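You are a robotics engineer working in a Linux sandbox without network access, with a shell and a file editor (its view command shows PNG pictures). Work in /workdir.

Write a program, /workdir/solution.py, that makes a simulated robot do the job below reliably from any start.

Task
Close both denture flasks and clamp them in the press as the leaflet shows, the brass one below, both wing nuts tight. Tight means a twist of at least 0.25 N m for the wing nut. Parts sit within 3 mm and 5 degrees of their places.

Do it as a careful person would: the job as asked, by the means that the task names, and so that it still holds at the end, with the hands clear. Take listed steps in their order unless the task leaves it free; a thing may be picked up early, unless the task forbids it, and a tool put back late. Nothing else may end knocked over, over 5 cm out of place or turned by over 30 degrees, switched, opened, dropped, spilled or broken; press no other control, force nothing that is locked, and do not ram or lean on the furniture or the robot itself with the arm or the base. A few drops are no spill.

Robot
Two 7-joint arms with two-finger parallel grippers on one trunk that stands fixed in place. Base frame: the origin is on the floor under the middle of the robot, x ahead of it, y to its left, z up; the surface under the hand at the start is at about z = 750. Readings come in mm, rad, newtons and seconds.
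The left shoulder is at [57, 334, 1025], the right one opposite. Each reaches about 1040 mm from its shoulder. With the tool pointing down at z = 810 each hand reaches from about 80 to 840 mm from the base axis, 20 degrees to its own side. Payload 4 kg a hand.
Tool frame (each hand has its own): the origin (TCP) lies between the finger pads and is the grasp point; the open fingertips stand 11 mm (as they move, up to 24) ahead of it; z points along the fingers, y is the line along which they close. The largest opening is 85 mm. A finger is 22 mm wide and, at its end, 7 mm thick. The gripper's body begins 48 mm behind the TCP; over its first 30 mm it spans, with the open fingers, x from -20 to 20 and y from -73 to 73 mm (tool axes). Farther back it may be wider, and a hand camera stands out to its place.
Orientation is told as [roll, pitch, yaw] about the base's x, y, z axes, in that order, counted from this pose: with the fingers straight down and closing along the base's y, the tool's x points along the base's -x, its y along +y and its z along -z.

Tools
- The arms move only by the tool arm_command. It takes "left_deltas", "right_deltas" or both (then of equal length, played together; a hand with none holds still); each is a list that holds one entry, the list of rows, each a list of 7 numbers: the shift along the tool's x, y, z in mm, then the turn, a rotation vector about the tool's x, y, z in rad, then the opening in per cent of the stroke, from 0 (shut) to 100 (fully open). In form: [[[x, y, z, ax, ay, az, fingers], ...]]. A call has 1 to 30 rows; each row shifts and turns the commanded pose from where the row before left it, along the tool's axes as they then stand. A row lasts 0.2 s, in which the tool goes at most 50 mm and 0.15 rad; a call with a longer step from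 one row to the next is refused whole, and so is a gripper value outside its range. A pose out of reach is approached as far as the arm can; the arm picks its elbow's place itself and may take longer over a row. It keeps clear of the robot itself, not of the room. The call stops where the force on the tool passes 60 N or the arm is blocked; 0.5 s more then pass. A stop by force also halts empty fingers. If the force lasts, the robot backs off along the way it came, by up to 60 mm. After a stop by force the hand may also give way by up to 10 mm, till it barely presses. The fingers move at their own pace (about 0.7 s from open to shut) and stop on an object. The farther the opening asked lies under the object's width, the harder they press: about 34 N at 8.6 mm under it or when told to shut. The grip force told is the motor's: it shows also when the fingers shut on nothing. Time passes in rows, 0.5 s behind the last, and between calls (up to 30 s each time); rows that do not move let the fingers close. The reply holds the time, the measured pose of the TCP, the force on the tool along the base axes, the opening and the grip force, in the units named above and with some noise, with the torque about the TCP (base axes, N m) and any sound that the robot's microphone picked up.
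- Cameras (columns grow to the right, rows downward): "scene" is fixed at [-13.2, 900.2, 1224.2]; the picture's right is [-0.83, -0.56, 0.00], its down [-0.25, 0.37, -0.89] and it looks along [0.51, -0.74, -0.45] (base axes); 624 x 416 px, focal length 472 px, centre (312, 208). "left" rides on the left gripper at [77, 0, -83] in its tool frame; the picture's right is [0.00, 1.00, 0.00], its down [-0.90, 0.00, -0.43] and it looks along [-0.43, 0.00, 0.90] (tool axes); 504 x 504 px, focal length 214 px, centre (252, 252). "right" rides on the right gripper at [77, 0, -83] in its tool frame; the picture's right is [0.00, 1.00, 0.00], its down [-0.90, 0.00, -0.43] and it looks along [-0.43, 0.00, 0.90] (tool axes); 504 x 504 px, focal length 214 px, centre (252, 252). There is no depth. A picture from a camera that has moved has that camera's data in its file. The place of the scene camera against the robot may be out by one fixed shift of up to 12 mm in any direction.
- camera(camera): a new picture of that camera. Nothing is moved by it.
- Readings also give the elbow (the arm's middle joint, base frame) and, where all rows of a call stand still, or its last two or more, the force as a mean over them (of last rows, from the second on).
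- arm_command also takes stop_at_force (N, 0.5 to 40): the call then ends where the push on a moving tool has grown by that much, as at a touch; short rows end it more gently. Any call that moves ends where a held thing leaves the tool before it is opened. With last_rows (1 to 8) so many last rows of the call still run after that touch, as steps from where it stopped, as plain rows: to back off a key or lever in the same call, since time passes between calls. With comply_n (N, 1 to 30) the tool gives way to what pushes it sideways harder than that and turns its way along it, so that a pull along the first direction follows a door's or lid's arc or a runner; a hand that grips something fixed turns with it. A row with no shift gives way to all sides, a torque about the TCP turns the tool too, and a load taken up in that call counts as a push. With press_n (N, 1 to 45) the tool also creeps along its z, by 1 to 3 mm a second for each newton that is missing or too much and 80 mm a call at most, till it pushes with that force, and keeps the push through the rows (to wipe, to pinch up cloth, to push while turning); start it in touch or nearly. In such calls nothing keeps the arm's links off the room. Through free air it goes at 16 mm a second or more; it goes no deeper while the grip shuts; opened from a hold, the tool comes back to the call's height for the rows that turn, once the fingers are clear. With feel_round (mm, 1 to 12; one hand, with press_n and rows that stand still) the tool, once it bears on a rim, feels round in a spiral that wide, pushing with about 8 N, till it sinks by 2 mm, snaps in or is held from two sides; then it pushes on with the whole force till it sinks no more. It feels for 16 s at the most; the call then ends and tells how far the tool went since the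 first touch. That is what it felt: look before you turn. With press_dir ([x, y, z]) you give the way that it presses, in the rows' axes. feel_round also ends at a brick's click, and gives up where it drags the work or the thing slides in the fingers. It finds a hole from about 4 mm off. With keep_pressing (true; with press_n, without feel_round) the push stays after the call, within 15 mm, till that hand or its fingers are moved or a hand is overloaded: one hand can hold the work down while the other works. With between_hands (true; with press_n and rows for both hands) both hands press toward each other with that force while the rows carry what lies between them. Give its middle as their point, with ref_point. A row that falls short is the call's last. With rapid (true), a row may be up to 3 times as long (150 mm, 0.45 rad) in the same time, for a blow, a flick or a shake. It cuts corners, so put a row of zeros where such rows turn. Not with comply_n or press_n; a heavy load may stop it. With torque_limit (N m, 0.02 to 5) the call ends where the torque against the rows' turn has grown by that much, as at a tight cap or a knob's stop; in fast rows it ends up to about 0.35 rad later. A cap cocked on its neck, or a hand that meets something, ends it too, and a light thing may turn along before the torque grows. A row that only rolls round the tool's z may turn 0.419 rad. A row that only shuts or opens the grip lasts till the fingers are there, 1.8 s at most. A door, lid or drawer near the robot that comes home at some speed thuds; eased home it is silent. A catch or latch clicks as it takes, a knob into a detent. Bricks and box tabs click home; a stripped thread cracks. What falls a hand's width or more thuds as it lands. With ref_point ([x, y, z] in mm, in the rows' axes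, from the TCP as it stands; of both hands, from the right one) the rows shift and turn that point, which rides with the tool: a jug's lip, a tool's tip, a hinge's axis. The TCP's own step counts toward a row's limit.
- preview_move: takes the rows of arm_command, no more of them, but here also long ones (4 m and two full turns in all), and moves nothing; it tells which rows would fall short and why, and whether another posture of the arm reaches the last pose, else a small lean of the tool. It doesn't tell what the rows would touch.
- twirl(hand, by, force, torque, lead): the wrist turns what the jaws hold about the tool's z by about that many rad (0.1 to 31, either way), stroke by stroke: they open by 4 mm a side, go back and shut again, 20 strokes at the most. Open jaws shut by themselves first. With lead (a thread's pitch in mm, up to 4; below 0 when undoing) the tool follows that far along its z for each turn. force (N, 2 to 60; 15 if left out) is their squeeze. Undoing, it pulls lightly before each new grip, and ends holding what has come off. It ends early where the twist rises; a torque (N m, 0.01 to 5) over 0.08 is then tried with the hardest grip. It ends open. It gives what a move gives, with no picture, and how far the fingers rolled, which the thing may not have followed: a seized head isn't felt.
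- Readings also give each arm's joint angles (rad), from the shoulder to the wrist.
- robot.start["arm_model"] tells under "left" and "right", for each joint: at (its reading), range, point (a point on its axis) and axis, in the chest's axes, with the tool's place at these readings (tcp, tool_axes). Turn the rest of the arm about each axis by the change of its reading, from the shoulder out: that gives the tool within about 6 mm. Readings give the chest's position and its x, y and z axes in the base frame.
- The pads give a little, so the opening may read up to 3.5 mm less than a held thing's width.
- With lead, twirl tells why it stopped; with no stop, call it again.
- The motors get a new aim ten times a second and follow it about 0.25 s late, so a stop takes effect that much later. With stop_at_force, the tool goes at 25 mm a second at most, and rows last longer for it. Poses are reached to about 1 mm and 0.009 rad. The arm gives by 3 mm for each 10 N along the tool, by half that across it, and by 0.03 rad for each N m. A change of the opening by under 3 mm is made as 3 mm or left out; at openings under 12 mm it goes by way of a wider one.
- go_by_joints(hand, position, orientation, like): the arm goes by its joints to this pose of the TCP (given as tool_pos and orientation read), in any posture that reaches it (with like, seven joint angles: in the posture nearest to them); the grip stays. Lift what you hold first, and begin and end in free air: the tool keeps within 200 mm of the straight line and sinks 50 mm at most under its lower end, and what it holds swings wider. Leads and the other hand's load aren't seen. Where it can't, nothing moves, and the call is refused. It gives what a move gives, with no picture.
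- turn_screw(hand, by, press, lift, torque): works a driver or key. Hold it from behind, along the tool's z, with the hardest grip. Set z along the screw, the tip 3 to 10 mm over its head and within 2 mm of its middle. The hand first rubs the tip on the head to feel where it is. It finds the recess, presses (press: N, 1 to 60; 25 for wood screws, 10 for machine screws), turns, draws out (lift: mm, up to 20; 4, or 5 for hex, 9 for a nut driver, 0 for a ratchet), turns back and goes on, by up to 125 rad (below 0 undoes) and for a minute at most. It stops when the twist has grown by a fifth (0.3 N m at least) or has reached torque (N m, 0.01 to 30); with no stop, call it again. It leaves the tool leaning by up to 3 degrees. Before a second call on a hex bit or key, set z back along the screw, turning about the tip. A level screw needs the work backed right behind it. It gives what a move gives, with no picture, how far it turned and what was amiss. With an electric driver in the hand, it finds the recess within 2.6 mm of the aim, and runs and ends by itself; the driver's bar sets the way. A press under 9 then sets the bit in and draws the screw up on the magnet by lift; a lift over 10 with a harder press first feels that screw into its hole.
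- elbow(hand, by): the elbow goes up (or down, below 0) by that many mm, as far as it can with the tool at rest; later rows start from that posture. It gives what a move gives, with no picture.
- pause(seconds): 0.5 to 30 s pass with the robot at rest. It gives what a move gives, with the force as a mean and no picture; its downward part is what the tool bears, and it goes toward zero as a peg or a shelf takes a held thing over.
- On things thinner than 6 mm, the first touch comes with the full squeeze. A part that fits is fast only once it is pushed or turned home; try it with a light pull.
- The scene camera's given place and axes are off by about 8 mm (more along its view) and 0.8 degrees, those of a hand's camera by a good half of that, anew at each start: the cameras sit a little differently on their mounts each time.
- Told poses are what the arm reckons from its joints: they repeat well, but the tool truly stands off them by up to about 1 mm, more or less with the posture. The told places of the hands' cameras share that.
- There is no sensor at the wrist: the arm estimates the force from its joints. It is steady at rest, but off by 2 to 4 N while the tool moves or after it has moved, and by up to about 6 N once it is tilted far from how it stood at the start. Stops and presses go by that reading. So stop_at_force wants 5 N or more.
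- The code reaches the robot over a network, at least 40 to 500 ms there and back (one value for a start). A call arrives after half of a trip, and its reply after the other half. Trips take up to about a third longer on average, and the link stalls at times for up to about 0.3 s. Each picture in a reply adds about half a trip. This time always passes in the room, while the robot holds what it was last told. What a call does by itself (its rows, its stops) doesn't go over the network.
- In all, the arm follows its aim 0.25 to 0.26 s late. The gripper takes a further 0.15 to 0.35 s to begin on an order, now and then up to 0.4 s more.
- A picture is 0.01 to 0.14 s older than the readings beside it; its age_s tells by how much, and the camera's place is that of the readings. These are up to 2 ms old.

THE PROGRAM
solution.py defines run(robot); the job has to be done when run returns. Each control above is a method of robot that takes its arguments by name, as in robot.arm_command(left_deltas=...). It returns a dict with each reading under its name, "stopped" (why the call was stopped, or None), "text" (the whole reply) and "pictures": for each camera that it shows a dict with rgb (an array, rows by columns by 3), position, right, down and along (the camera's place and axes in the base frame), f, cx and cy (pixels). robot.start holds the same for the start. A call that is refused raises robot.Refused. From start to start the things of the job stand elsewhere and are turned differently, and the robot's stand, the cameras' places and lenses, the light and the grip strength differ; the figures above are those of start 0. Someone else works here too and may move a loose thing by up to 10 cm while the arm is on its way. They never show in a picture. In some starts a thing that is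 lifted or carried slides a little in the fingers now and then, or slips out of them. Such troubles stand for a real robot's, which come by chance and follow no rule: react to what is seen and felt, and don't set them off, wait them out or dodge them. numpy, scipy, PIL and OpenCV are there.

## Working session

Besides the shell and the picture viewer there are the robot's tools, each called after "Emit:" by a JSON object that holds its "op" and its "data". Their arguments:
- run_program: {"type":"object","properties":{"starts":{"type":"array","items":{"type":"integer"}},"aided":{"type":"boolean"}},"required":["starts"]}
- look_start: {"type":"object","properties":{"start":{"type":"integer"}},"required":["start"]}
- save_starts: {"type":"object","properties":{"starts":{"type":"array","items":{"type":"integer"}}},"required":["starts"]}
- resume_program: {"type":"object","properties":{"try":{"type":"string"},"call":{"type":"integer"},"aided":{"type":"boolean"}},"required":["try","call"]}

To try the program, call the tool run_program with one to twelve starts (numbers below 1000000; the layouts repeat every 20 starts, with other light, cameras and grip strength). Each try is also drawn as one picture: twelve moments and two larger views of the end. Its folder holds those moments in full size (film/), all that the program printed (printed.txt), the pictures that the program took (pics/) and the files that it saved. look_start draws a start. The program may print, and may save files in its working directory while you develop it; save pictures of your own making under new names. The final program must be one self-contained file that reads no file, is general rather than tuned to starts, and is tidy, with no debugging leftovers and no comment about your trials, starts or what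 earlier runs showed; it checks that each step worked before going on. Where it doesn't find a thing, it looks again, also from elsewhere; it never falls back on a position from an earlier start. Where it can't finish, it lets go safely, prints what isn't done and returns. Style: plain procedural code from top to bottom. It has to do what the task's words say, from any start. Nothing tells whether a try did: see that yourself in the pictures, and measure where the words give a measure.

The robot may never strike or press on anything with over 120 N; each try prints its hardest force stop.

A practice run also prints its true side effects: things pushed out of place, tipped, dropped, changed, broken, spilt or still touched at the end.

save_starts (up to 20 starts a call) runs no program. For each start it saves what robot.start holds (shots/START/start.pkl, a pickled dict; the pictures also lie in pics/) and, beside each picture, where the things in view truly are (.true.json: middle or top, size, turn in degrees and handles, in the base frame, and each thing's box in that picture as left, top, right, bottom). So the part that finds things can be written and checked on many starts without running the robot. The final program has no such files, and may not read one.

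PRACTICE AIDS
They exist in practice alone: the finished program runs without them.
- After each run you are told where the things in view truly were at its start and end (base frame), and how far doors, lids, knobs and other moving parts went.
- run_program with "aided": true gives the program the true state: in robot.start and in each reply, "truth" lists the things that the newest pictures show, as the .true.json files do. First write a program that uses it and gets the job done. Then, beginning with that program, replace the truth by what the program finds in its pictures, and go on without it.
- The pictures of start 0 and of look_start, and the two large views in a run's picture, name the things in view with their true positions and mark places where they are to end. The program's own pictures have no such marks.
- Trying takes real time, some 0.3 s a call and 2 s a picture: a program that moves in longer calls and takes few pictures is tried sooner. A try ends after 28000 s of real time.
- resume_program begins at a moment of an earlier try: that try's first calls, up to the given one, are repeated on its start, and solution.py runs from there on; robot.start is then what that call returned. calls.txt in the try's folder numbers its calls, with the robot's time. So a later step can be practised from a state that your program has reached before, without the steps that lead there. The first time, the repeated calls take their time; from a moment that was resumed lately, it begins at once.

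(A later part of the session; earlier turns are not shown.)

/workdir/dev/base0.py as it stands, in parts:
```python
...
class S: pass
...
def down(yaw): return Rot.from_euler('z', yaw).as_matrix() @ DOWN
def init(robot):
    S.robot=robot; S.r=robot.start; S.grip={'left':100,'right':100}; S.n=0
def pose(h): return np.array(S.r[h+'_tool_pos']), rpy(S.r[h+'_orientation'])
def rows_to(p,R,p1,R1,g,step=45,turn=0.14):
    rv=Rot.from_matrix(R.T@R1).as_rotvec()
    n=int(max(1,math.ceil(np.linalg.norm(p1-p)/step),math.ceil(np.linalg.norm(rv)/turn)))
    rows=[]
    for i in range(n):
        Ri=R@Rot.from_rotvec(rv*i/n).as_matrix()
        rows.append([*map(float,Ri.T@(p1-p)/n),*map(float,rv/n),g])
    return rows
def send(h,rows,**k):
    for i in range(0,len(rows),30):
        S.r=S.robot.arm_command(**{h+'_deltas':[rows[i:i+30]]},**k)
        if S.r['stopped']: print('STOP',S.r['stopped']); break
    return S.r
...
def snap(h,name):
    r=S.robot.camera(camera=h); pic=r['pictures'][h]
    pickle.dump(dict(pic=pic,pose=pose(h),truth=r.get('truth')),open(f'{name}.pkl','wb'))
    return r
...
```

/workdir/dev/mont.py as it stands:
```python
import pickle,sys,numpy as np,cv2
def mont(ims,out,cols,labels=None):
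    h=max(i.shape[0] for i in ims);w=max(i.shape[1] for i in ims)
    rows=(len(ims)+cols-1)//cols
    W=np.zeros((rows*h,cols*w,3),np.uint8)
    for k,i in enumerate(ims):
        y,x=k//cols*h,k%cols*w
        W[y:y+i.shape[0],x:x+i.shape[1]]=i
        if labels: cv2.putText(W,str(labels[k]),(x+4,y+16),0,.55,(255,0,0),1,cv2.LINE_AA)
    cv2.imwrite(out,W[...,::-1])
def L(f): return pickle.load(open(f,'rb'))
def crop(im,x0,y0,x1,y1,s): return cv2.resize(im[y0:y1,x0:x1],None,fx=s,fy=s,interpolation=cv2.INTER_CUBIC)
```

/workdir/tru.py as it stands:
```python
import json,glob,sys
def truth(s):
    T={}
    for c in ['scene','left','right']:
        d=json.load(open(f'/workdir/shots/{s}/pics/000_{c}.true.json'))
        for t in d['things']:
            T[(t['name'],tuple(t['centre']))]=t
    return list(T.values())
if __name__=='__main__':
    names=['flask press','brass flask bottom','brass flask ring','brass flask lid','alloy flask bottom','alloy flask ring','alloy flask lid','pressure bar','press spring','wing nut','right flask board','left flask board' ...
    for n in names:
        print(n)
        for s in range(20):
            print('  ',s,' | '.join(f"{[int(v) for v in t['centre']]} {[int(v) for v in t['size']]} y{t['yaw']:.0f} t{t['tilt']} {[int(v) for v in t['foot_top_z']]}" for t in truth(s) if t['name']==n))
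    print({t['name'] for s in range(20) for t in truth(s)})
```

View /workdir/view/a.png

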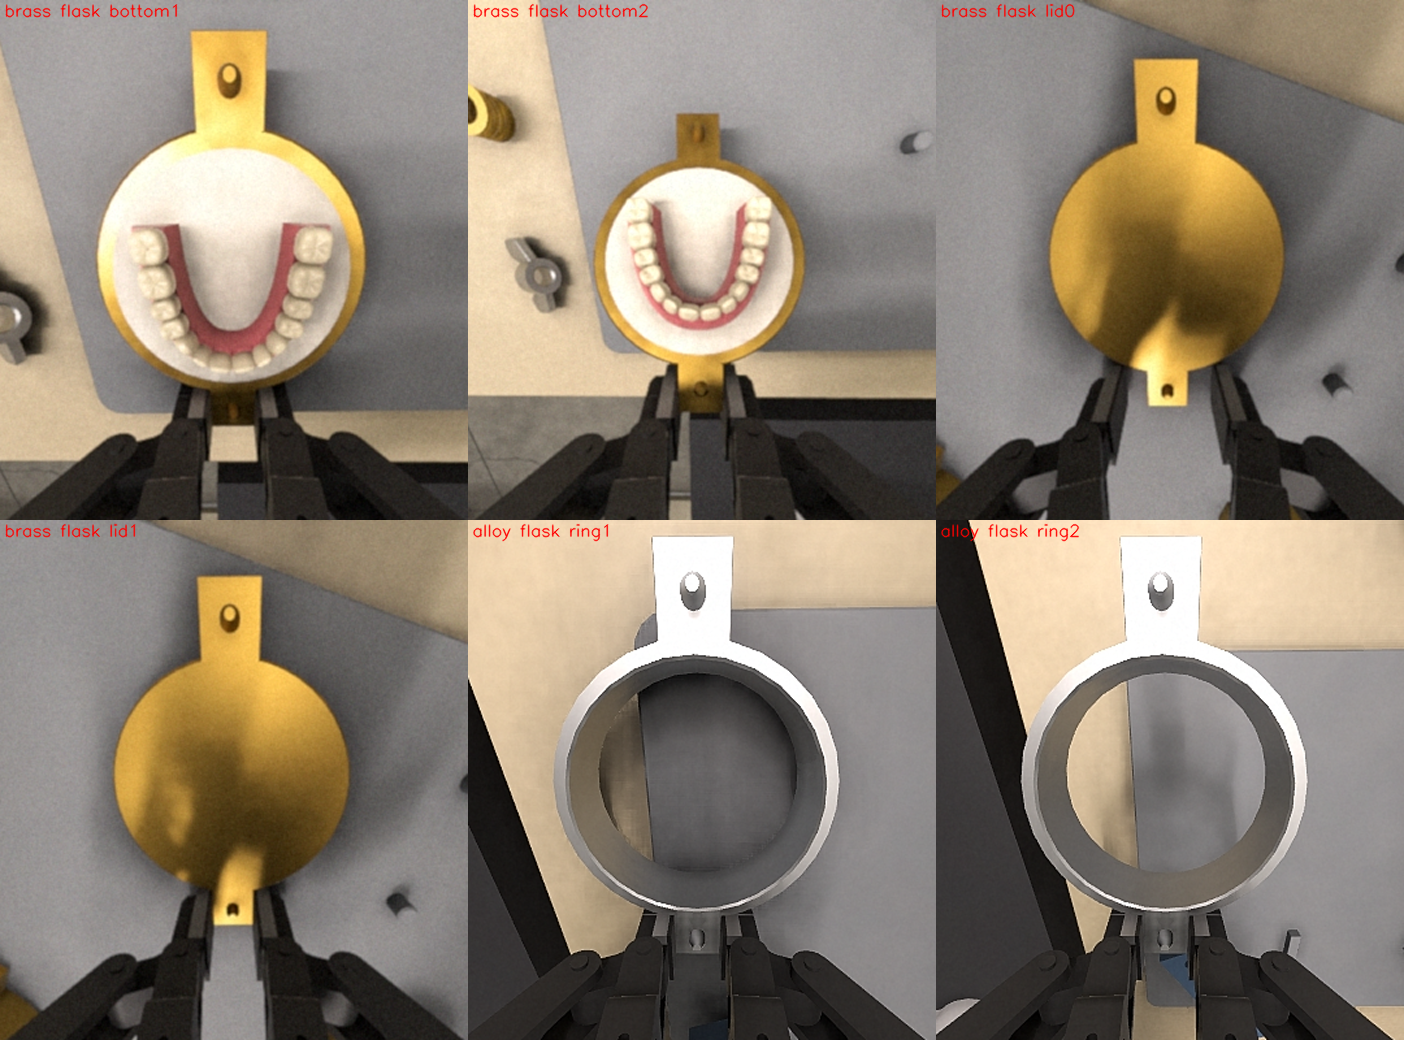

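```bash
cd /workdir; cat >> dev/base0.py <<'E'
def move(h,p1,R1,**k):
    p,R=pose(h); p1=np.array(p1,float)
    kk={a:k.pop(a) for a in ('step','turn') if a in k}
    send(h,rows_to(p,R,p1,R1,S.grip[h],**kk),**k)
def T(name):
    r=S.robot.camera(camera='scene')
    return [t for t in r['truth'] if t['name']==name][0]
def grip(h,g):
    S.grip[h]=g; send(h,[[0,0,0,0,0,0,g]])
def yaw_of(h):
    o=S.r[h+'_orientation'][2]; ref=(2.55-S.r[h+'_joint angles'][6])/0.9
    return o+2*math.pi*round((ref-o)/2/math.pi)
def turn_to(h,y1):
    p,R=pose(h); y0=yaw_of(h)
    move(h,p,down(y0))
    n=math.ceil(abs(y1-y0)/0.4)
    if n: send(h,[[0,0,0,0,0,-(y1-y0)/n,S.grip[h]]]*n)
def force(h):
    S.r=S.robot.pause(seconds=1.0); return S.r[h+'_wrist_force'],S.r[h+'_moment'],S.r[h+'_finger_gap'],S.r[h+'_gripper_force']
def tip(g): return 11+math.sqrt(57.15**2-(g/2-5.7)**2)-43.73
def short(t): return t['centre'],t['yaw'],'tilt',t['tilt'],t['foot_top_z']
E
cat dev/base0.py > solution.py; cat >> solution.py <<'E'
def trial(h,name,r,lean,gap,opening,clear=0.7,tag='',turn=0.0):
    "r: distance from the centre of the fingertip edge's middle"
    t=T(name); c=np.array(t['centre']); a=math.radians(t['yaw']+90)
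    if math.cos(a)<0: a+=math.pi
    a=(a+math.pi)%(2*math.pi)-math.pi+turn
    yaw=a+math.pi
    u=np.array([math.cos(a),math.sin(a),0])
    turn_to(h,yaw)
    S.grip[h]=opening
    R=down(yaw)@Rot.from_rotvec([0,lean,0]).as_matrix()
    tipm=np.array([c[0],c[1],t['foot_top_z'][0]+clear+11*abs(math.sin(lean))])-r*u
    p=tipm-R[:,2]*tip(gap)
    move(h,p+[0,0,70],R)
    move(h,p+[0,0,10],R); move(h,p,R); move(h,p,R); e=pose(h)[0]-p; f0=force(h)
    grip(h,0); f1=force(h)
    move(h,p+[0,0,40],R,step=8); f2=force(h)
    t1=T(name)
    S.robot.pause(seconds=15); t2=T(name)
    snap(h,tag)
    print(tag,name,'r',r,'lean',lean,'e',e.round(1),'\n   ',f0,'\n   ',f1,'\n   ',f2,'\n   ',short(t),'\n   ',short(t1),'\n   ',short(t2))
    move(h,p+[0,0,1.5],R,step=8,stop_at_force=12); grip(h,opening); move(h,p+[0,0,90],R)
def run(robot):
    init(robot)
    h='left'
    move('right',[400,-300,1100],down(0))
    n='brass flask lid'
    trial(h,n,55.5,0,18,40,tag='a')
    trial(h,n,54.0,0.35,18,40,tag='b')
    trial(h,n,23.5,0,85,100,tag='c',turn=0.6)
    n='brass flask bottom'
    trial(h,n,55.5,0,18,40,tag='d')
    trial(h,n,53,0.5,18,40,tag='e')
    trial(h,n,23.5,0,85,100,tag='f',turn=0.6)
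    trial(h,n,-5,0,55,85,clear=25,tag='g')
    # friction on a post
    move(h,[*pose(h)[0][:2],1020],pose(h)[1]); turn_to(h,math.pi); S.grip[h]=40
    move(h,[455,179,1020],down(math.pi));move(h,[455,179,915],down(math.pi)); grip(h,0); print(force(h))
    for i in range(10):
        send(h,[[0,0,2,0,0,0,0]]); print(pose(h)[0],force(h))
    grip(h,50); move(h,[455,179,1020],down(math.pi))
E
```

```text
(no output)
```

Emit:
{"op": "run_program", "data": {"starts": [0], "aided": true}}

```text
start 0: the program ran to its end; ended at 284 s after 163 calls; force stops 0; side effects: none; picture: runs/006_start0/film.png
truly, at the start (base frame, mm): flask press middle [455.0, 115.0, 843.0], turned -90.0 degrees; brass flask bottom middle [318.0, 453.0, 778.0], turned -89.0 degrees; brass flask ring middle [574.0, 505.0, 772.0], turned -12.0 degrees; brass flask lid middle [461.0, 314.0, 766.0], turned 17.0 degrees; alloy flask bottom middle [295.0, 126.0, 770.0], turned -40.0 degrees; alloy flask ring middle [279.0, -65.0, 775.0], turned -4.0 degrees; alloy flask lid middle [524.0, -237.0, 766.0], turned -108.0 degrees; pressure bar middle [314.0, -260.0, 770.0], turned 114.0 degrees; press spring middle [380.0, 562.0, 761.0], turned 32.0 degrees; press spring middle [566.0, 44.0, 761.0], turned 133.0 degrees; wing nut middle [297.0, 557.0, 759.0], turned 12.0 degrees; wing nut middle [363.0, 246.0, 771.0], turned -69.0 degrees; right flask board middle [412.0, -157.0, 758.0], turned -94.0 degrees; left flask board middle [403.0, 384.0, 760.0], turned -89.0 degrees; flask press leaflet middle [739.0, 102.0, 883.0], turned -91.0 degrees
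truly, at the end (base frame, mm): flask press middle [455.0, 115.0, 843.0], turned -90.0 degrees; brass flask bottom middle [321.0, 455.0, 778.0], turned -88.0 degrees; brass flask ring middle [575.0, 506.0, 772.0], turned -12.0 degrees; brass flask lid middle [461.0, 315.0, 766.0], turned 17.0 degrees; alloy flask bottom middle [295.0, 126.0, 770.0], turned -40.0 degrees; alloy flask ring middle [279.0, -65.0, 775.0], turned -4.0 degrees; alloy flask lid middle [524.0, -237.0, 766.0], turned -108.0 degrees; pressure bar middle [314.0, -260.0, 770.0], turned 114.0 degrees; press spring middle [380.0, 562.0, 761.0], turned 32.0 degrees; press spring middle [566.0, 44.0, 761.0], turned 133.0 degrees; wing nut middle [297.0, 557.0, 759.0], turned 12.0 degrees; wing nut middle [363.0, 246.0, 771.0], turned -69.0 degrees; left flask board middle [403.0, 384.0, 760.0], turned -89.0 degrees; flask press leaflet middle [739.0, 102.0, 883.0], turned -91.0 degrees; right flask board middle [412.0, -157.0, 758.0], turned -94.0 degrees
 814.0]) 
    ([461.0, 316.0, 806.0], 16.0, 'tilt', 0, [797.0, 814.0])
d brass flask bottom r 55.5 lean 0 e [-0.9 -0.4 -0. ] 
    ([-0.5, 1.0, -0.4], [-0.01, -0.12, -0.09], 34.4, 0.1) 
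    ([0.0, 0.8, -0.6], [-0.05, -0.05, -0.16], 17.9, 34.0) 
    ([-0.9, 0.6, -4.9], [0.03, -0.01, -0.22], 17.9, 33.8) 
    ([318.0, 453.0, 778.0], -89.0, 'tilt', 0, [758.0, 798.0]) 
    ([321.0, 453.0, 799.0], -89.0, 'tilt', 21, [758.0, 840.0]) 
    ([321.0, 453.0, 799.0], -89.0, 'tilt', 21, [758.0, 840.0])
e brass flask bottom r 53 lean 0.5 e [ 6.6 -0.3 78.5] 
    ([-0.9, 0.5, -1.2], [0.05, 0.02, -0.23], 33.6, 0.0) 
    ([-0.7, 0.9, -1.4], [0.05, -0.01, -0.22], 0.0, 26.9) 
    ([-0.7, 0.8, -1.5], [0.07, -0.03, -0.25], 0.0, 27.2) 
    ([319.0, 453.0, 778.0], -89.0, 'tilt', 0, [758.0, 798.0]) 
    ([319.0, 453.0, 778.0], -89.0, 'tilt', 0, [758.0, 798.0]) 
    ([319.0, 453.0, 778.0], -89.0, 'tilt', 0, [758.0, 798.0])
f brass flask bottom r 23.5 lean 0 e [1.  0.5 0. ] 
    ([-0.6, 1.2, 0.4], [0.03, -0.17, 0.09], 85.1, 0.1) 
    ([-0.7, 0.7, -0.6], [0.14, -0.21, -0.03], 84.0, 33.5) 
    ([-0.3, 0.5, -5.3], [0.03, 0.19, -0.24], 82.4, 28.8) 
    ([319.0, 453.0, 778.0], -89.0, 'tilt', 0, [758.0, 798.0]) 
    ([324.0, 457.0, 810.0], -87.0, 'tilt', 22, [763.0, 858.0]) 
    ([324.0, 457.0, 810.0], -87.0, 'tilt', 22, [763.0, 858.0])
g brass flask bottom r -5 lean 0 e [-0.2  0.4 -0.6] 
    ([-0.2, 1.6, -0.7], [-0.07, -0.05, -0.06], 72.3, 0.1) 
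    ([0.8, 1.3, -1.2], [-0.11, 0.12, 0.02], 56.3, 34.1) 
    ([-0.1, -0.3, -7.2], [0.22, -0.11, -0.15], 56.3, 33.2) 
    ([321.0, 455.0, 778.0], -88.0, 'tilt', 0, [758.0, 798.0]) 
    ([325.0, 455.0, 812.0], -88.0, 'tilt', 24, [768.0, 856.0]) 
    ([325.0, 455.0, 812.0], -88.0, 'tilt', 25, [767.0, 856.0])
([0.0, 4.9, -0.4], [0.07, 0.2, 0.03], 9.9, 33.9)
[454.9 180.9 915.6] ([-2.1, 6.6, 4.2], [0.07, 0.21, 0.0], 9.9, 33.6)
[454.9 180.8 915.6] ([-2.9, 7.1, 8.3], [0.03, 0.24, 0.0], 9.9, 33.7)
[454.9 180.8 915.6] ([-3.8, 7.8, 12.8], [0.12, 0.29, -0.01], 9.9, 33.7)
[454.9 180.8 915.6] ([-4.7, 8.4, 16.9], [0.11, 0.28, -0.02], 9.9, 33.9)
[455.  180.8 915.3] ([-4.8, 8.7, 19.3], [0.1, 0.29, 0.0], 9.9, 33.6)
[455.2 180.8 914.2] ([-3.6, 7.8, 20.2], [0.11, 0.33, -0.03], 9.9, 33.8)
[455.4 180.8 912.7] ([-2.9, 8.3, 20.1], [0.13, 0.3, -0.04], 9.9, 33.9)
[456.  181.  910.7] ([-2.5, 8.2, 20.1], [0.16, 0.25, -0.07], 9.9, 33.6)
[456.4 180.7 908.8] ([-2.7, 8.2, 19.9], [0.11, 0.18, -0.06], 9.9, 33.4)
[456.7 180.8 906.6] ([-2.5, 7.7, 20.2], [0.15, 0.22, 0.0], 9.9, 33.8)
```

```bash
cd /workdir; head -32 runs/006_start0/printed.txt | cut -c1-200
```

```text
a brass flask lid r 55.5 lean 0 e [ 0.9 -0.7 -0.5] 
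    ([1.1, 0.3, -1.6], [0.27, 0.25, -0.05], 34.4, 0.0) 
    ([0.6, 0.7, -0.5], [0.24, 0.13, -0.12], 17.9, 33.7) 
    ([0.7, -0.4, -5.0], [0.36, 0.17, -0.06], 17.9, 33.7) 
    ([461.0, 314.0, 766.0], 17.0, 'tilt', 0, [758.0, 774.0]) 
    ([460.0, 315.0, 805.0], 17.0, 'tilt', 0, [797.0, 814.0]) 
    ([460.0, 315.0, 805.0], 17.0, 'tilt', 0, [797.0, 814.0])
b brass flask lid r 54.0 lean 0.35 e [ 0.7 -0.2  0.4] 
    ([-1.4, 0.5, -0.7], [-0.19, -0.28, 0.03], 33.6, 0.0) 
    ([-0.9, -0.1, -0.7], [-0.02, -0.11, 0.04], 17.9, 34.0) 
    ([-1.0, 0.7, -2.7], [-0.01, -0.04, -0.02], 17.9, 34.8) 
    ([461.0, 315.0, 766.0], 17.0, 'tilt', 0, [758.0, 774.0]) 
    ([460.0, 318.0, 787.0], 17.0, 'tilt', 20, [758.0, 816.0]) 
    ([460.0, 318.0, 787.0], 17.0, 'tilt', 20, [758.0, 816.0])
c brass flask lid r 23.5 lean 0 e [-0.  -0.5  0. ] 
    ([-0.3, 0.5, -1.2], [0.11, -0.05, 0.02], 85.1, 0.2) 
    ([0.7, 1.3, -2.0], [0.04, 0.11, 0.05], 83.2, 33.2) 
    ([-0.1, 0.7, -3.6], [0.16, -0.01, -0.13], 83.2, 33.2) 
    ([461.0, 315.0, 766.0], 17.0, 'tilt', 0, [758.0, 774.0]) 
    ([461.0, 316.0, 806.0], 16.0, 'tilt', 0, [797.0, 814.0]) 
    ([461.0, 316.0, 806.0], 16.0, 'tilt', 0, [797.0, 814.0])
d brass flask bottom r 55.5 lean 0 e [-0.9 -0.4 -0. ] 
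    ([-0.5, 1.0, -0.4], [-0.01, -0.12, -0.09], 34.4, 0.1) 
    ([0.0, 0.8, -0.6], [-0.05, -0.05, -0.16], 17.9, 34.0) 
    ([-0.9, 0.6, -4.9], [0.03, -0.01, -0.22], 17.9, 33.8) 
    ([318.0, 453.0, 778.0], -89.0, 'tilt', 0, [758.0, 798.0]) 
    ([321.0, 453.0, 799.0], -89.0, 'tilt', 21, [758.0, 840.0]) 
    ([321.0, 453.0, 799.0], -89.0, 'tilt', 21, [758.0, 840.0])
e brass flask bottom r 53 lean 0.5 e [ 6.6 -0.3 78.5] 
    ([-0.9, 0.5, -1.2], [0.05, 0.02, -0.23], 33.6, 0.0) 
    ([-0.7, 0.9, -1.4], [0.05, -0.01, -0.22], 0.0, 26.9) 
    ([-0.7, 0.8, -1.5], [0.07, -0.03, -0.25], 0.0, 27.2) 
```

```bash
cd /workdir; cat dev/base0.py > solution.py; cat >> solution.py <<'E'
def trial(h,name,r,side,gap,opening,clear=0.5,tag='',turn=0.0,shut=0,flip=False):
    t=T(name); c=np.array(t['centre']); a=math.radians(t['yaw']+90)+turn
    a=(a+math.pi)%(2*math.pi)-math.pi
    yaw=a+math.pi
    u=np.array([math.cos(a),math.sin(a),0]); v=np.array([-u[1],u[0],0])
    turn_to(h,yaw)
    S.grip[h]=opening
    R=down(yaw)
    tipm=np.array([c[0],c[1],t['foot_top_z'][0]+clear])-r*u+side*v
    p=tipm-R[:,2]*tip(gap)
    move(h,p+[0,0,70],R)
    move(h,p+[0,0,10],R); move(h,p,R); move(h,p,R); e=pose(h)[0]-p; f0=force(h)
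    grip(h,shut); f1=force(h)
    move(h,p+[0,0,30],R,step=8); f2=force(h)
    t1=T(name)
    move(h,p+[0,0,70],R,step=20);move(h,p+[0,0,30],R,step=20); t2=T(name)
    snap(h,tag)
    print(tag,name,'r',r,'e',e.round(1),'gap/F',f1[2:],f2[2:],'w',round(f2[0][2]-f0[0][2],1),'tilt',t1['tilt'],t2['tilt'],t1['foot_top_z'],t2['foot_top_z'])
    move(h,p+[0,0,1.5],R,step=8,stop_at_force=12); grip(h,opening); move(h,p+[0,0,90],R)
def run(robot):
    init(robot)
    h='left'
    move('right',[400,-300,1100],down(0))
    n='brass flask lid'
    for f in (0.8,0.62,0.45):
        trial(h,n,55.5,0,18,40,tag=f'ear{f}',turn=math.pi,shut=(18-8.6*f)/.85)
    for f in (0.8,0.62,0.45):
        trial(h,n,23.5,0,85,100,tag=f'chord{f}',turn=0.6+math.pi,shut=(83.5-8.6*f)/.85)
    trial(h,n,23.5,0,85,100,tag=f'chordx',turn=math.pi/2+math.pi,shut=0)
    trial(h,n,23.5,0,85,100,tag=f'chordy',turn=math.pi,shut=0)
    n='brass flask bottom'
    trial(h,n,11,0,55,85,clear=25,tag='t11')
    trial(h,n,14,0,55,85,clear=25,tag='t14')
    trial(h,n,0,0,55,85,clear=25,tag='td',turn=0.8)
    trial(h,n,0,0,55,85,clear=25,tag='td2',turn=1.1)
    trial(h,n,0,24,10,30,clear=25,tag='tf',turn=math.pi/2)
    trial(h,n,23,0,85,100,tag='cx',turn=math.pi/2)
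    trial(h,n,23,0,85,100,tag='cy',turn=0)
E
```

```text
(no output)
```

Emit:
{"op": "run_program", "data": {"starts": [0], "aided": true}}

```text
start 0: the program ran to its end; ended at 306 s after 301 calls; force stops 0; side effects: none; picture: runs/007_start0/film.png
truly, at the start (base frame, mm): flask press middle [455.0, 115.0, 843.0], turned -90.0 degrees; brass flask bottom middle [318.0, 453.0, 778.0], turned -89.0 degrees; brass flask ring middle [574.0, 505.0, 772.0], turned -12.0 degrees; brass flask lid middle [461.0, 314.0, 766.0], turned 17.0 degrees; alloy flask bottom middle [295.0, 126.0, 770.0], turned -40.0 degrees; alloy flask ring middle [279.0, -65.0, 775.0], turned -4.0 degrees; alloy flask lid middle [524.0, -237.0, 766.0], turned -108.0 degrees; pressure bar middle [314.0, -260.0, 770.0], turned 114.0 degrees; press spring middle [380.0, 562.0, 761.0], turned 32.0 degrees; press spring middle [566.0, 44.0, 761.0], turned 133.0 degrees; wing nut middle [297.0, 557.0, 759.0], turned 12.0 degrees; wing nut middle [363.0, 246.0, 771.0], turned -69.0 degrees; right flask board middle [412.0, -157.0, 758.0], turned -94.0 degrees; left flask board middle [403.0, 384.0, 760.0], turned -89.0 degrees; flask press leaflet middle [739.0, 102.0, 883.0], turned -91.0 degrees
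truly, at the end (base frame, mm): flask press middle [455.0, 115.0, 843.0], turned -90.0 degrees; brass flask bottom middle [338.0, 449.0, 778.0], turned -87.0 degrees; brass flask ring middle [577.0, 506.0, 772.0], turned -12.0 degrees; brass flask lid middle [467.0, 313.0, 766.0], turned 23.0 degrees; alloy flask bottom middle [295.0, 126.0, 770.0], turned -40.0 degrees; alloy flask ring middle [279.0, -65.0, 775.0], turned -4.0 degrees; alloy flask lid middle [524.0, -237.0, 766.0], turned -108.0 degrees; pressure bar middle [314.0, -260.0, 770.0], turned 114.0 degrees; press spring middle [380.0, 562.0, 761.0], turned 32.0 degrees; press spring middle [566.0, 44.0, 761.0], turned 133.0 degrees; wing nut middle [297.0, 557.0, 759.0], turned 12.0 degrees; wing nut middle [363.0, 246.0, 771.0], turned -69.0 degrees; left flask board middle [403.0, 384.0, 760.0], turned -89.0 degrees; right flask board middle [412.0, -157.0, 758.0], turned -94.0 degrees
ies on the row's line, as far along as the tool got
STOP stopped in row 4 (left hand): the held thing left the tool; the commanded pose is now the measured one
chord0.45 brass flask lid r 23.5 e [ 0.2 -0.2  0. ] gap/F (83.2, 10.1) (80.0, 0.0) w -0.4 tilt 0 0 [758.0, 774.0] [758.0, 774.0]
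chordx brass flask lid r 23.5 e [ 0.6 -0.7  0.6] gap/F (83.2, 33.3) (83.2, 33.0) w -4.5 tilt 0 0 [787.0, 803.0] [786.0, 803.0]
chordy brass flask lid r 23.5 e [ 1.  -0.4 -0.2] gap/F (83.2, 33.6) (83.2, 32.5) w -3.5 tilt 0 0 [786.0, 803.0] [787.0, 804.0]
STOP stopped in row 4 (left hand): the held thing left the tool; the commanded pose is now the measured one
t11 brass flask bottom r 11 e [0.5 0.1 0.1] gap/F (52.8, 34.0) (0.0, 23.2) w -0.3 tilt 0 0 [758.0, 798.0] [758.0, 798.0]
STOP stopped in row 3 (left hand): the force on the tool changed by as much as was asked; the commanded pose now lies on the row's line, as far along as the tool got
STOP stopped in row 4 (left hand): the held thing left the tool; the commanded pose is now the measured one
t14 brass flask bottom r 14 e [-0.8 -0.7 -0.3] gap/F (50.4, 33.6) (0.0, 24.5) w 0.0 tilt 0 0 [758.0, 798.0] [758.0, 798.0]
STOP stopped in row 3 (left hand): the force on the tool changed by as much as was asked; the commanded pose now lies on the row's line, as far along as the tool got
td brass flask bottom r 0 e [ 0.5  0.3 -0.4] gap/F (59.5, 34.0) (59.5, 34.2) w -5.5 tilt 1 1 [786.0, 828.0] [787.0, 828.0]
STOP stopped in row 4 (left hand): the held thing left the tool; the commanded pose is now the measured one
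td2 brass flask bottom r 0 e [ 0.6 -0.3  0.3] gap/F (19.2, 33.9) (0.0, 27.0) w -0.3 tilt 0 0 [758.0, 798.0] [758.0, 798.0]
STOP stopped in row 3 (left hand): the force on the tool changed by as much as was asked; the commanded pose now lies on the row's line, as far along as the tool got
STOP stopped in row 4 (left hand): the held thing left the tool; the commanded pose is now the measured one
tf brass flask bottom r 0 e [ 1.2 -0.1  2.6] gap/F (19.5, 33.5) (0.0, 27.6) w -11.0 tilt 0 0 [758.0, 798.0] [758.0, 798.0]
STOP stopped in row 4 (left hand): the force on the tool changed by as much as was asked; the commanded pose now lies on the row's line, as far along as the tool got
cx brass flask bottom r 23 e [ 0.8 -0.2 -0.5] gap/F (83.2, 33.5) (83.2, 33.3) w -6.1 tilt 0 0 [787.0, 827.0] [787.0, 828.0]
cy brass flask bottom r 23 e [ 0.1 -0.2  0.3] gap/F (83.2, 34.4) (83.2, 34.0) w -5.3 tilt 0 0 [787.0, 828.0] [786.0, 828.0]
```

```bash
cd /workdir; grep -v STOP runs/007_start0/printed.txt | head -7| cut -c1-200; python3 - <<'E'
import sys;sys.path.insert(0,'dev')
from mont import *
d='runs/007_start0/'
g=lambda k:L(d+k+'.pkl')['pic']['rgb']
n=['chordx','cx','cy']
ims=[crop(g(k),52,80,452,480,1.3) for k in n]
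mont(ims,'view/a.png',3,n)
E
```

```text
ear0.8 brass flask lid r 55.5 e [ 0.  -0.3 -0.4] gap/F (17.9, 24.0) (17.9, 23.8) w -2.8 tilt 15 14 [758.0, 807.0] [758.0, 805.0]
ear0.62 brass flask lid r 55.5 e [0.9 0.3 1. ] gap/F (17.9, 20.6) (17.9, 20.3) w -3.7 tilt 14 14 [758.0, 805.0] [758.0, 804.0]
ear0.45 brass flask lid r 55.5 e [0.  0.  0.2] gap/F (17.9, 13.4) (17.9, 13.9) w -3.2 tilt 15 14 [758.0, 806.0] [758.0, 803.0]
chord0.8 brass flask lid r 23.5 e [-0.  -0.6  0.9] gap/F (82.4, 19.1) (80.8, 14.2) w -2.7 tilt 23 0 [750.0, 825.0] [758.0, 774.0]
chord0.62 brass flask lid r 23.5 e [-0.3 -0.1  0.3] gap/F (82.9, 14.3) (78.4, 0.0) w -0.7 tilt 0 0 [758.0, 774.0] [758.0, 774.0]
chord0.45 brass flask lid r 23.5 e [ 0.2 -0.2  0. ] gap/F (83.2, 10.1) (80.0, 0.0) w -0.4 tilt 0 0 [758.0, 774.0] [758.0, 774.0]
chordx brass flask lid r 23.5 e [ 0.6 -0.7  0.6] gap/F (83.2, 33.3) (83.2, 33.0) w -4.5 tilt 0 0 [787.0, 803.0] [786.0, 803.0]
```

View /workdir/view/a.png

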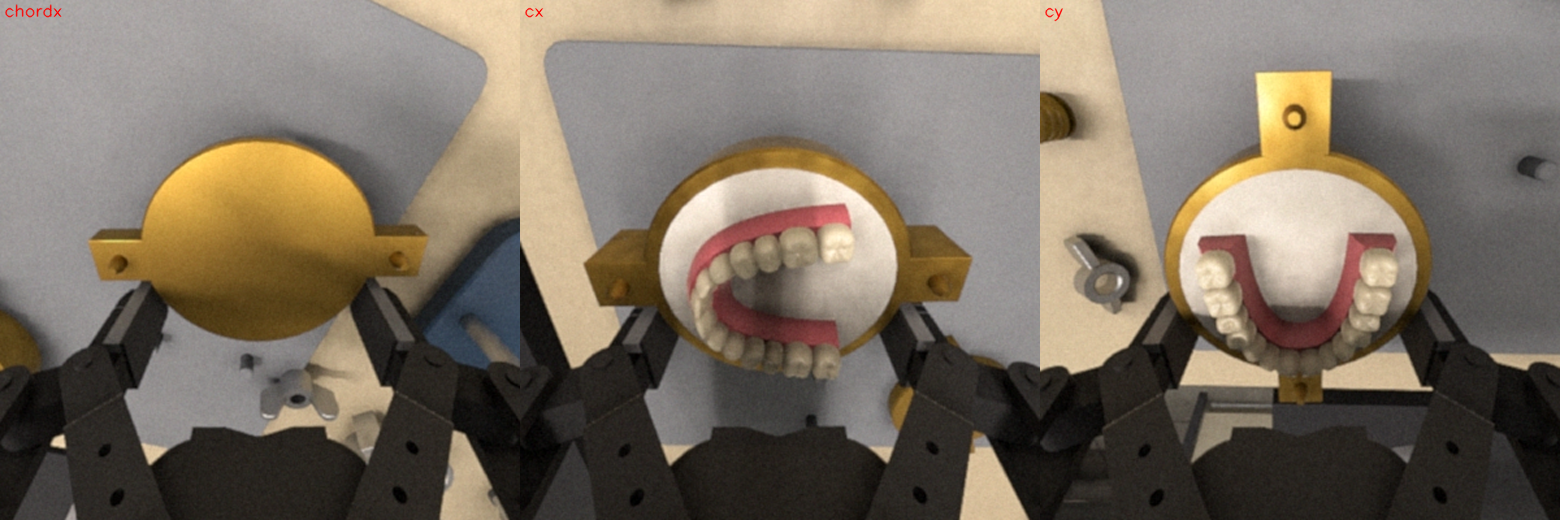

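```bash
cd /workdir; cat >> dev/mont.py <<'E'
def proj(pic,P):
    d=np.asarray(P,float)-pic['position'];z=d@pic['along']
    return np.stack([pic['cx']+pic['f']*(d@pic['right'])/z,pic['cy']+pic['f']*(d@pic['down'])/z],-1)
def ortho(pic,c,z,half,res,yaw=0):
    g=np.arange(-half,half,res)+res/2
    X,Y=np.meshgrid(g,-g)
    ca,sa=np.cos(yaw),np.sin(yaw)
    P=np.stack([c[0]+ca*X-sa*Y,c[1]+sa*X+ca*Y,np.full_like(X,z)],-1)
    uv=proj(pic,P).astype(np.float32)-0.5
    return cv2.remap(pic['rgb'],uv[...,0],uv[...,1],cv2.INTER_CUBIC)
def grid(im,half,res,step=10):
    im=im.copy()
    for v in range(-int(half//step*step),int(half)+1,step):
        k=int(round((v+half)/res))
        o=im.copy();cv2.line(o,(k,0),(k,im.shape[0]),(0,200,255),1);cv2.line(o,(0,k),(im.shape[1],k),(0,200,255),1)
        im=cv2.addWeighted(im,.6,o,.4,0)
    return im
E
python3 - <<'E'
import sys;sys.path.insert(0,'dev')
from mont import *
d='runs/004_start0/'
ims=[grid(ortho(L(d+k+'.pkl')['pic'],c,z,70,0.22,np.radians(y)),70,.22) for k,c,z,y in [('lid',(524,-237),768,-108),('ring',(279,-65),786,-4),('bot',(295,126),774,-40)]]
mont(ims,'view/a.png',3)
E
```

```text
(no output)
```

View /workdir/view/a.png

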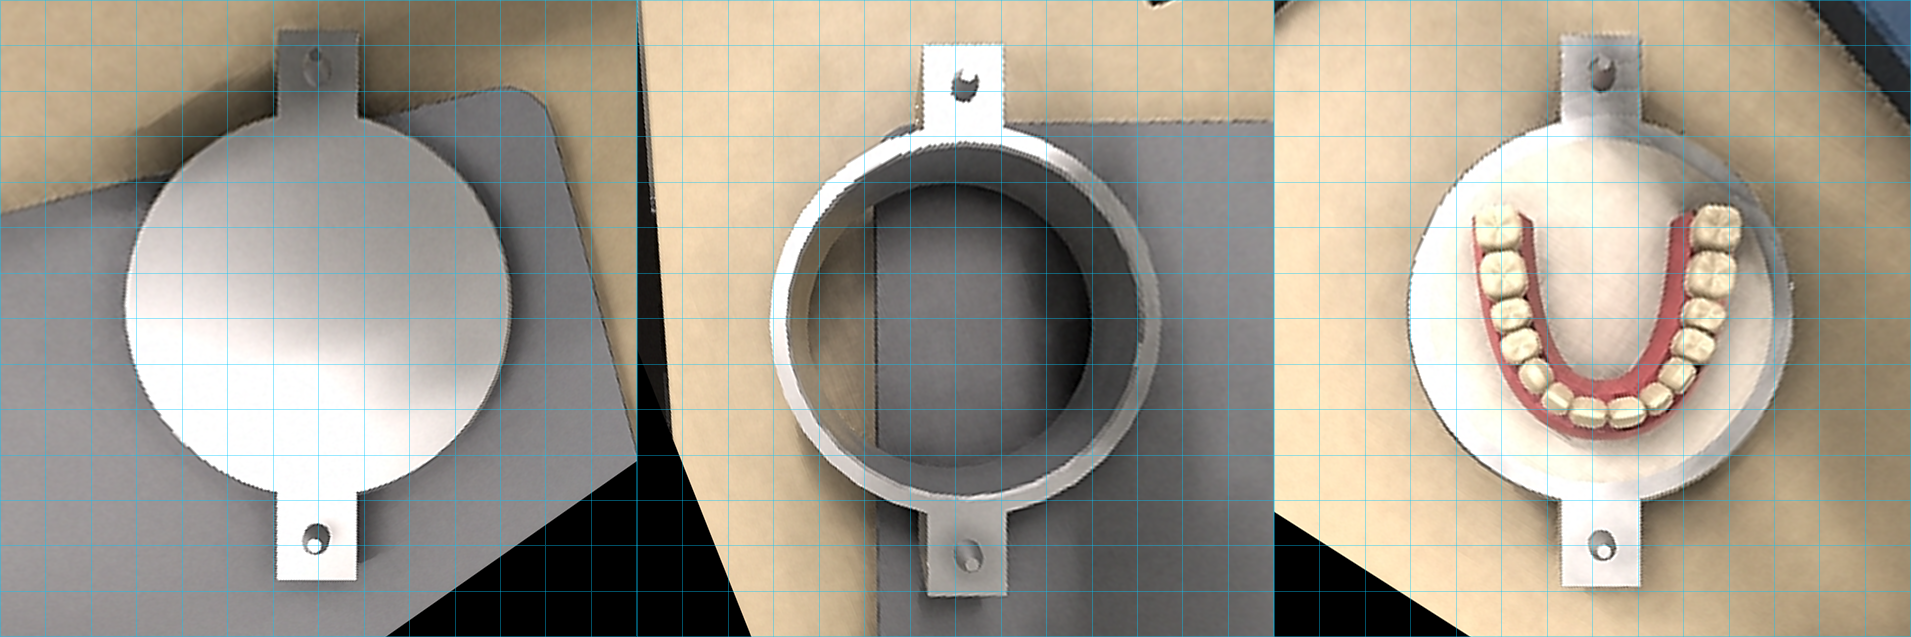

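```bash
cd /workdir; cat dev/base0.py > solution.py; cat >> solution.py <<'E'
def run(robot):
    init(robot)
    grip('left',0); a=force('left'); grip('right',0); print(a[3],force('right')[3],S.r['time_s'])
E
```

```text
(no output)
```

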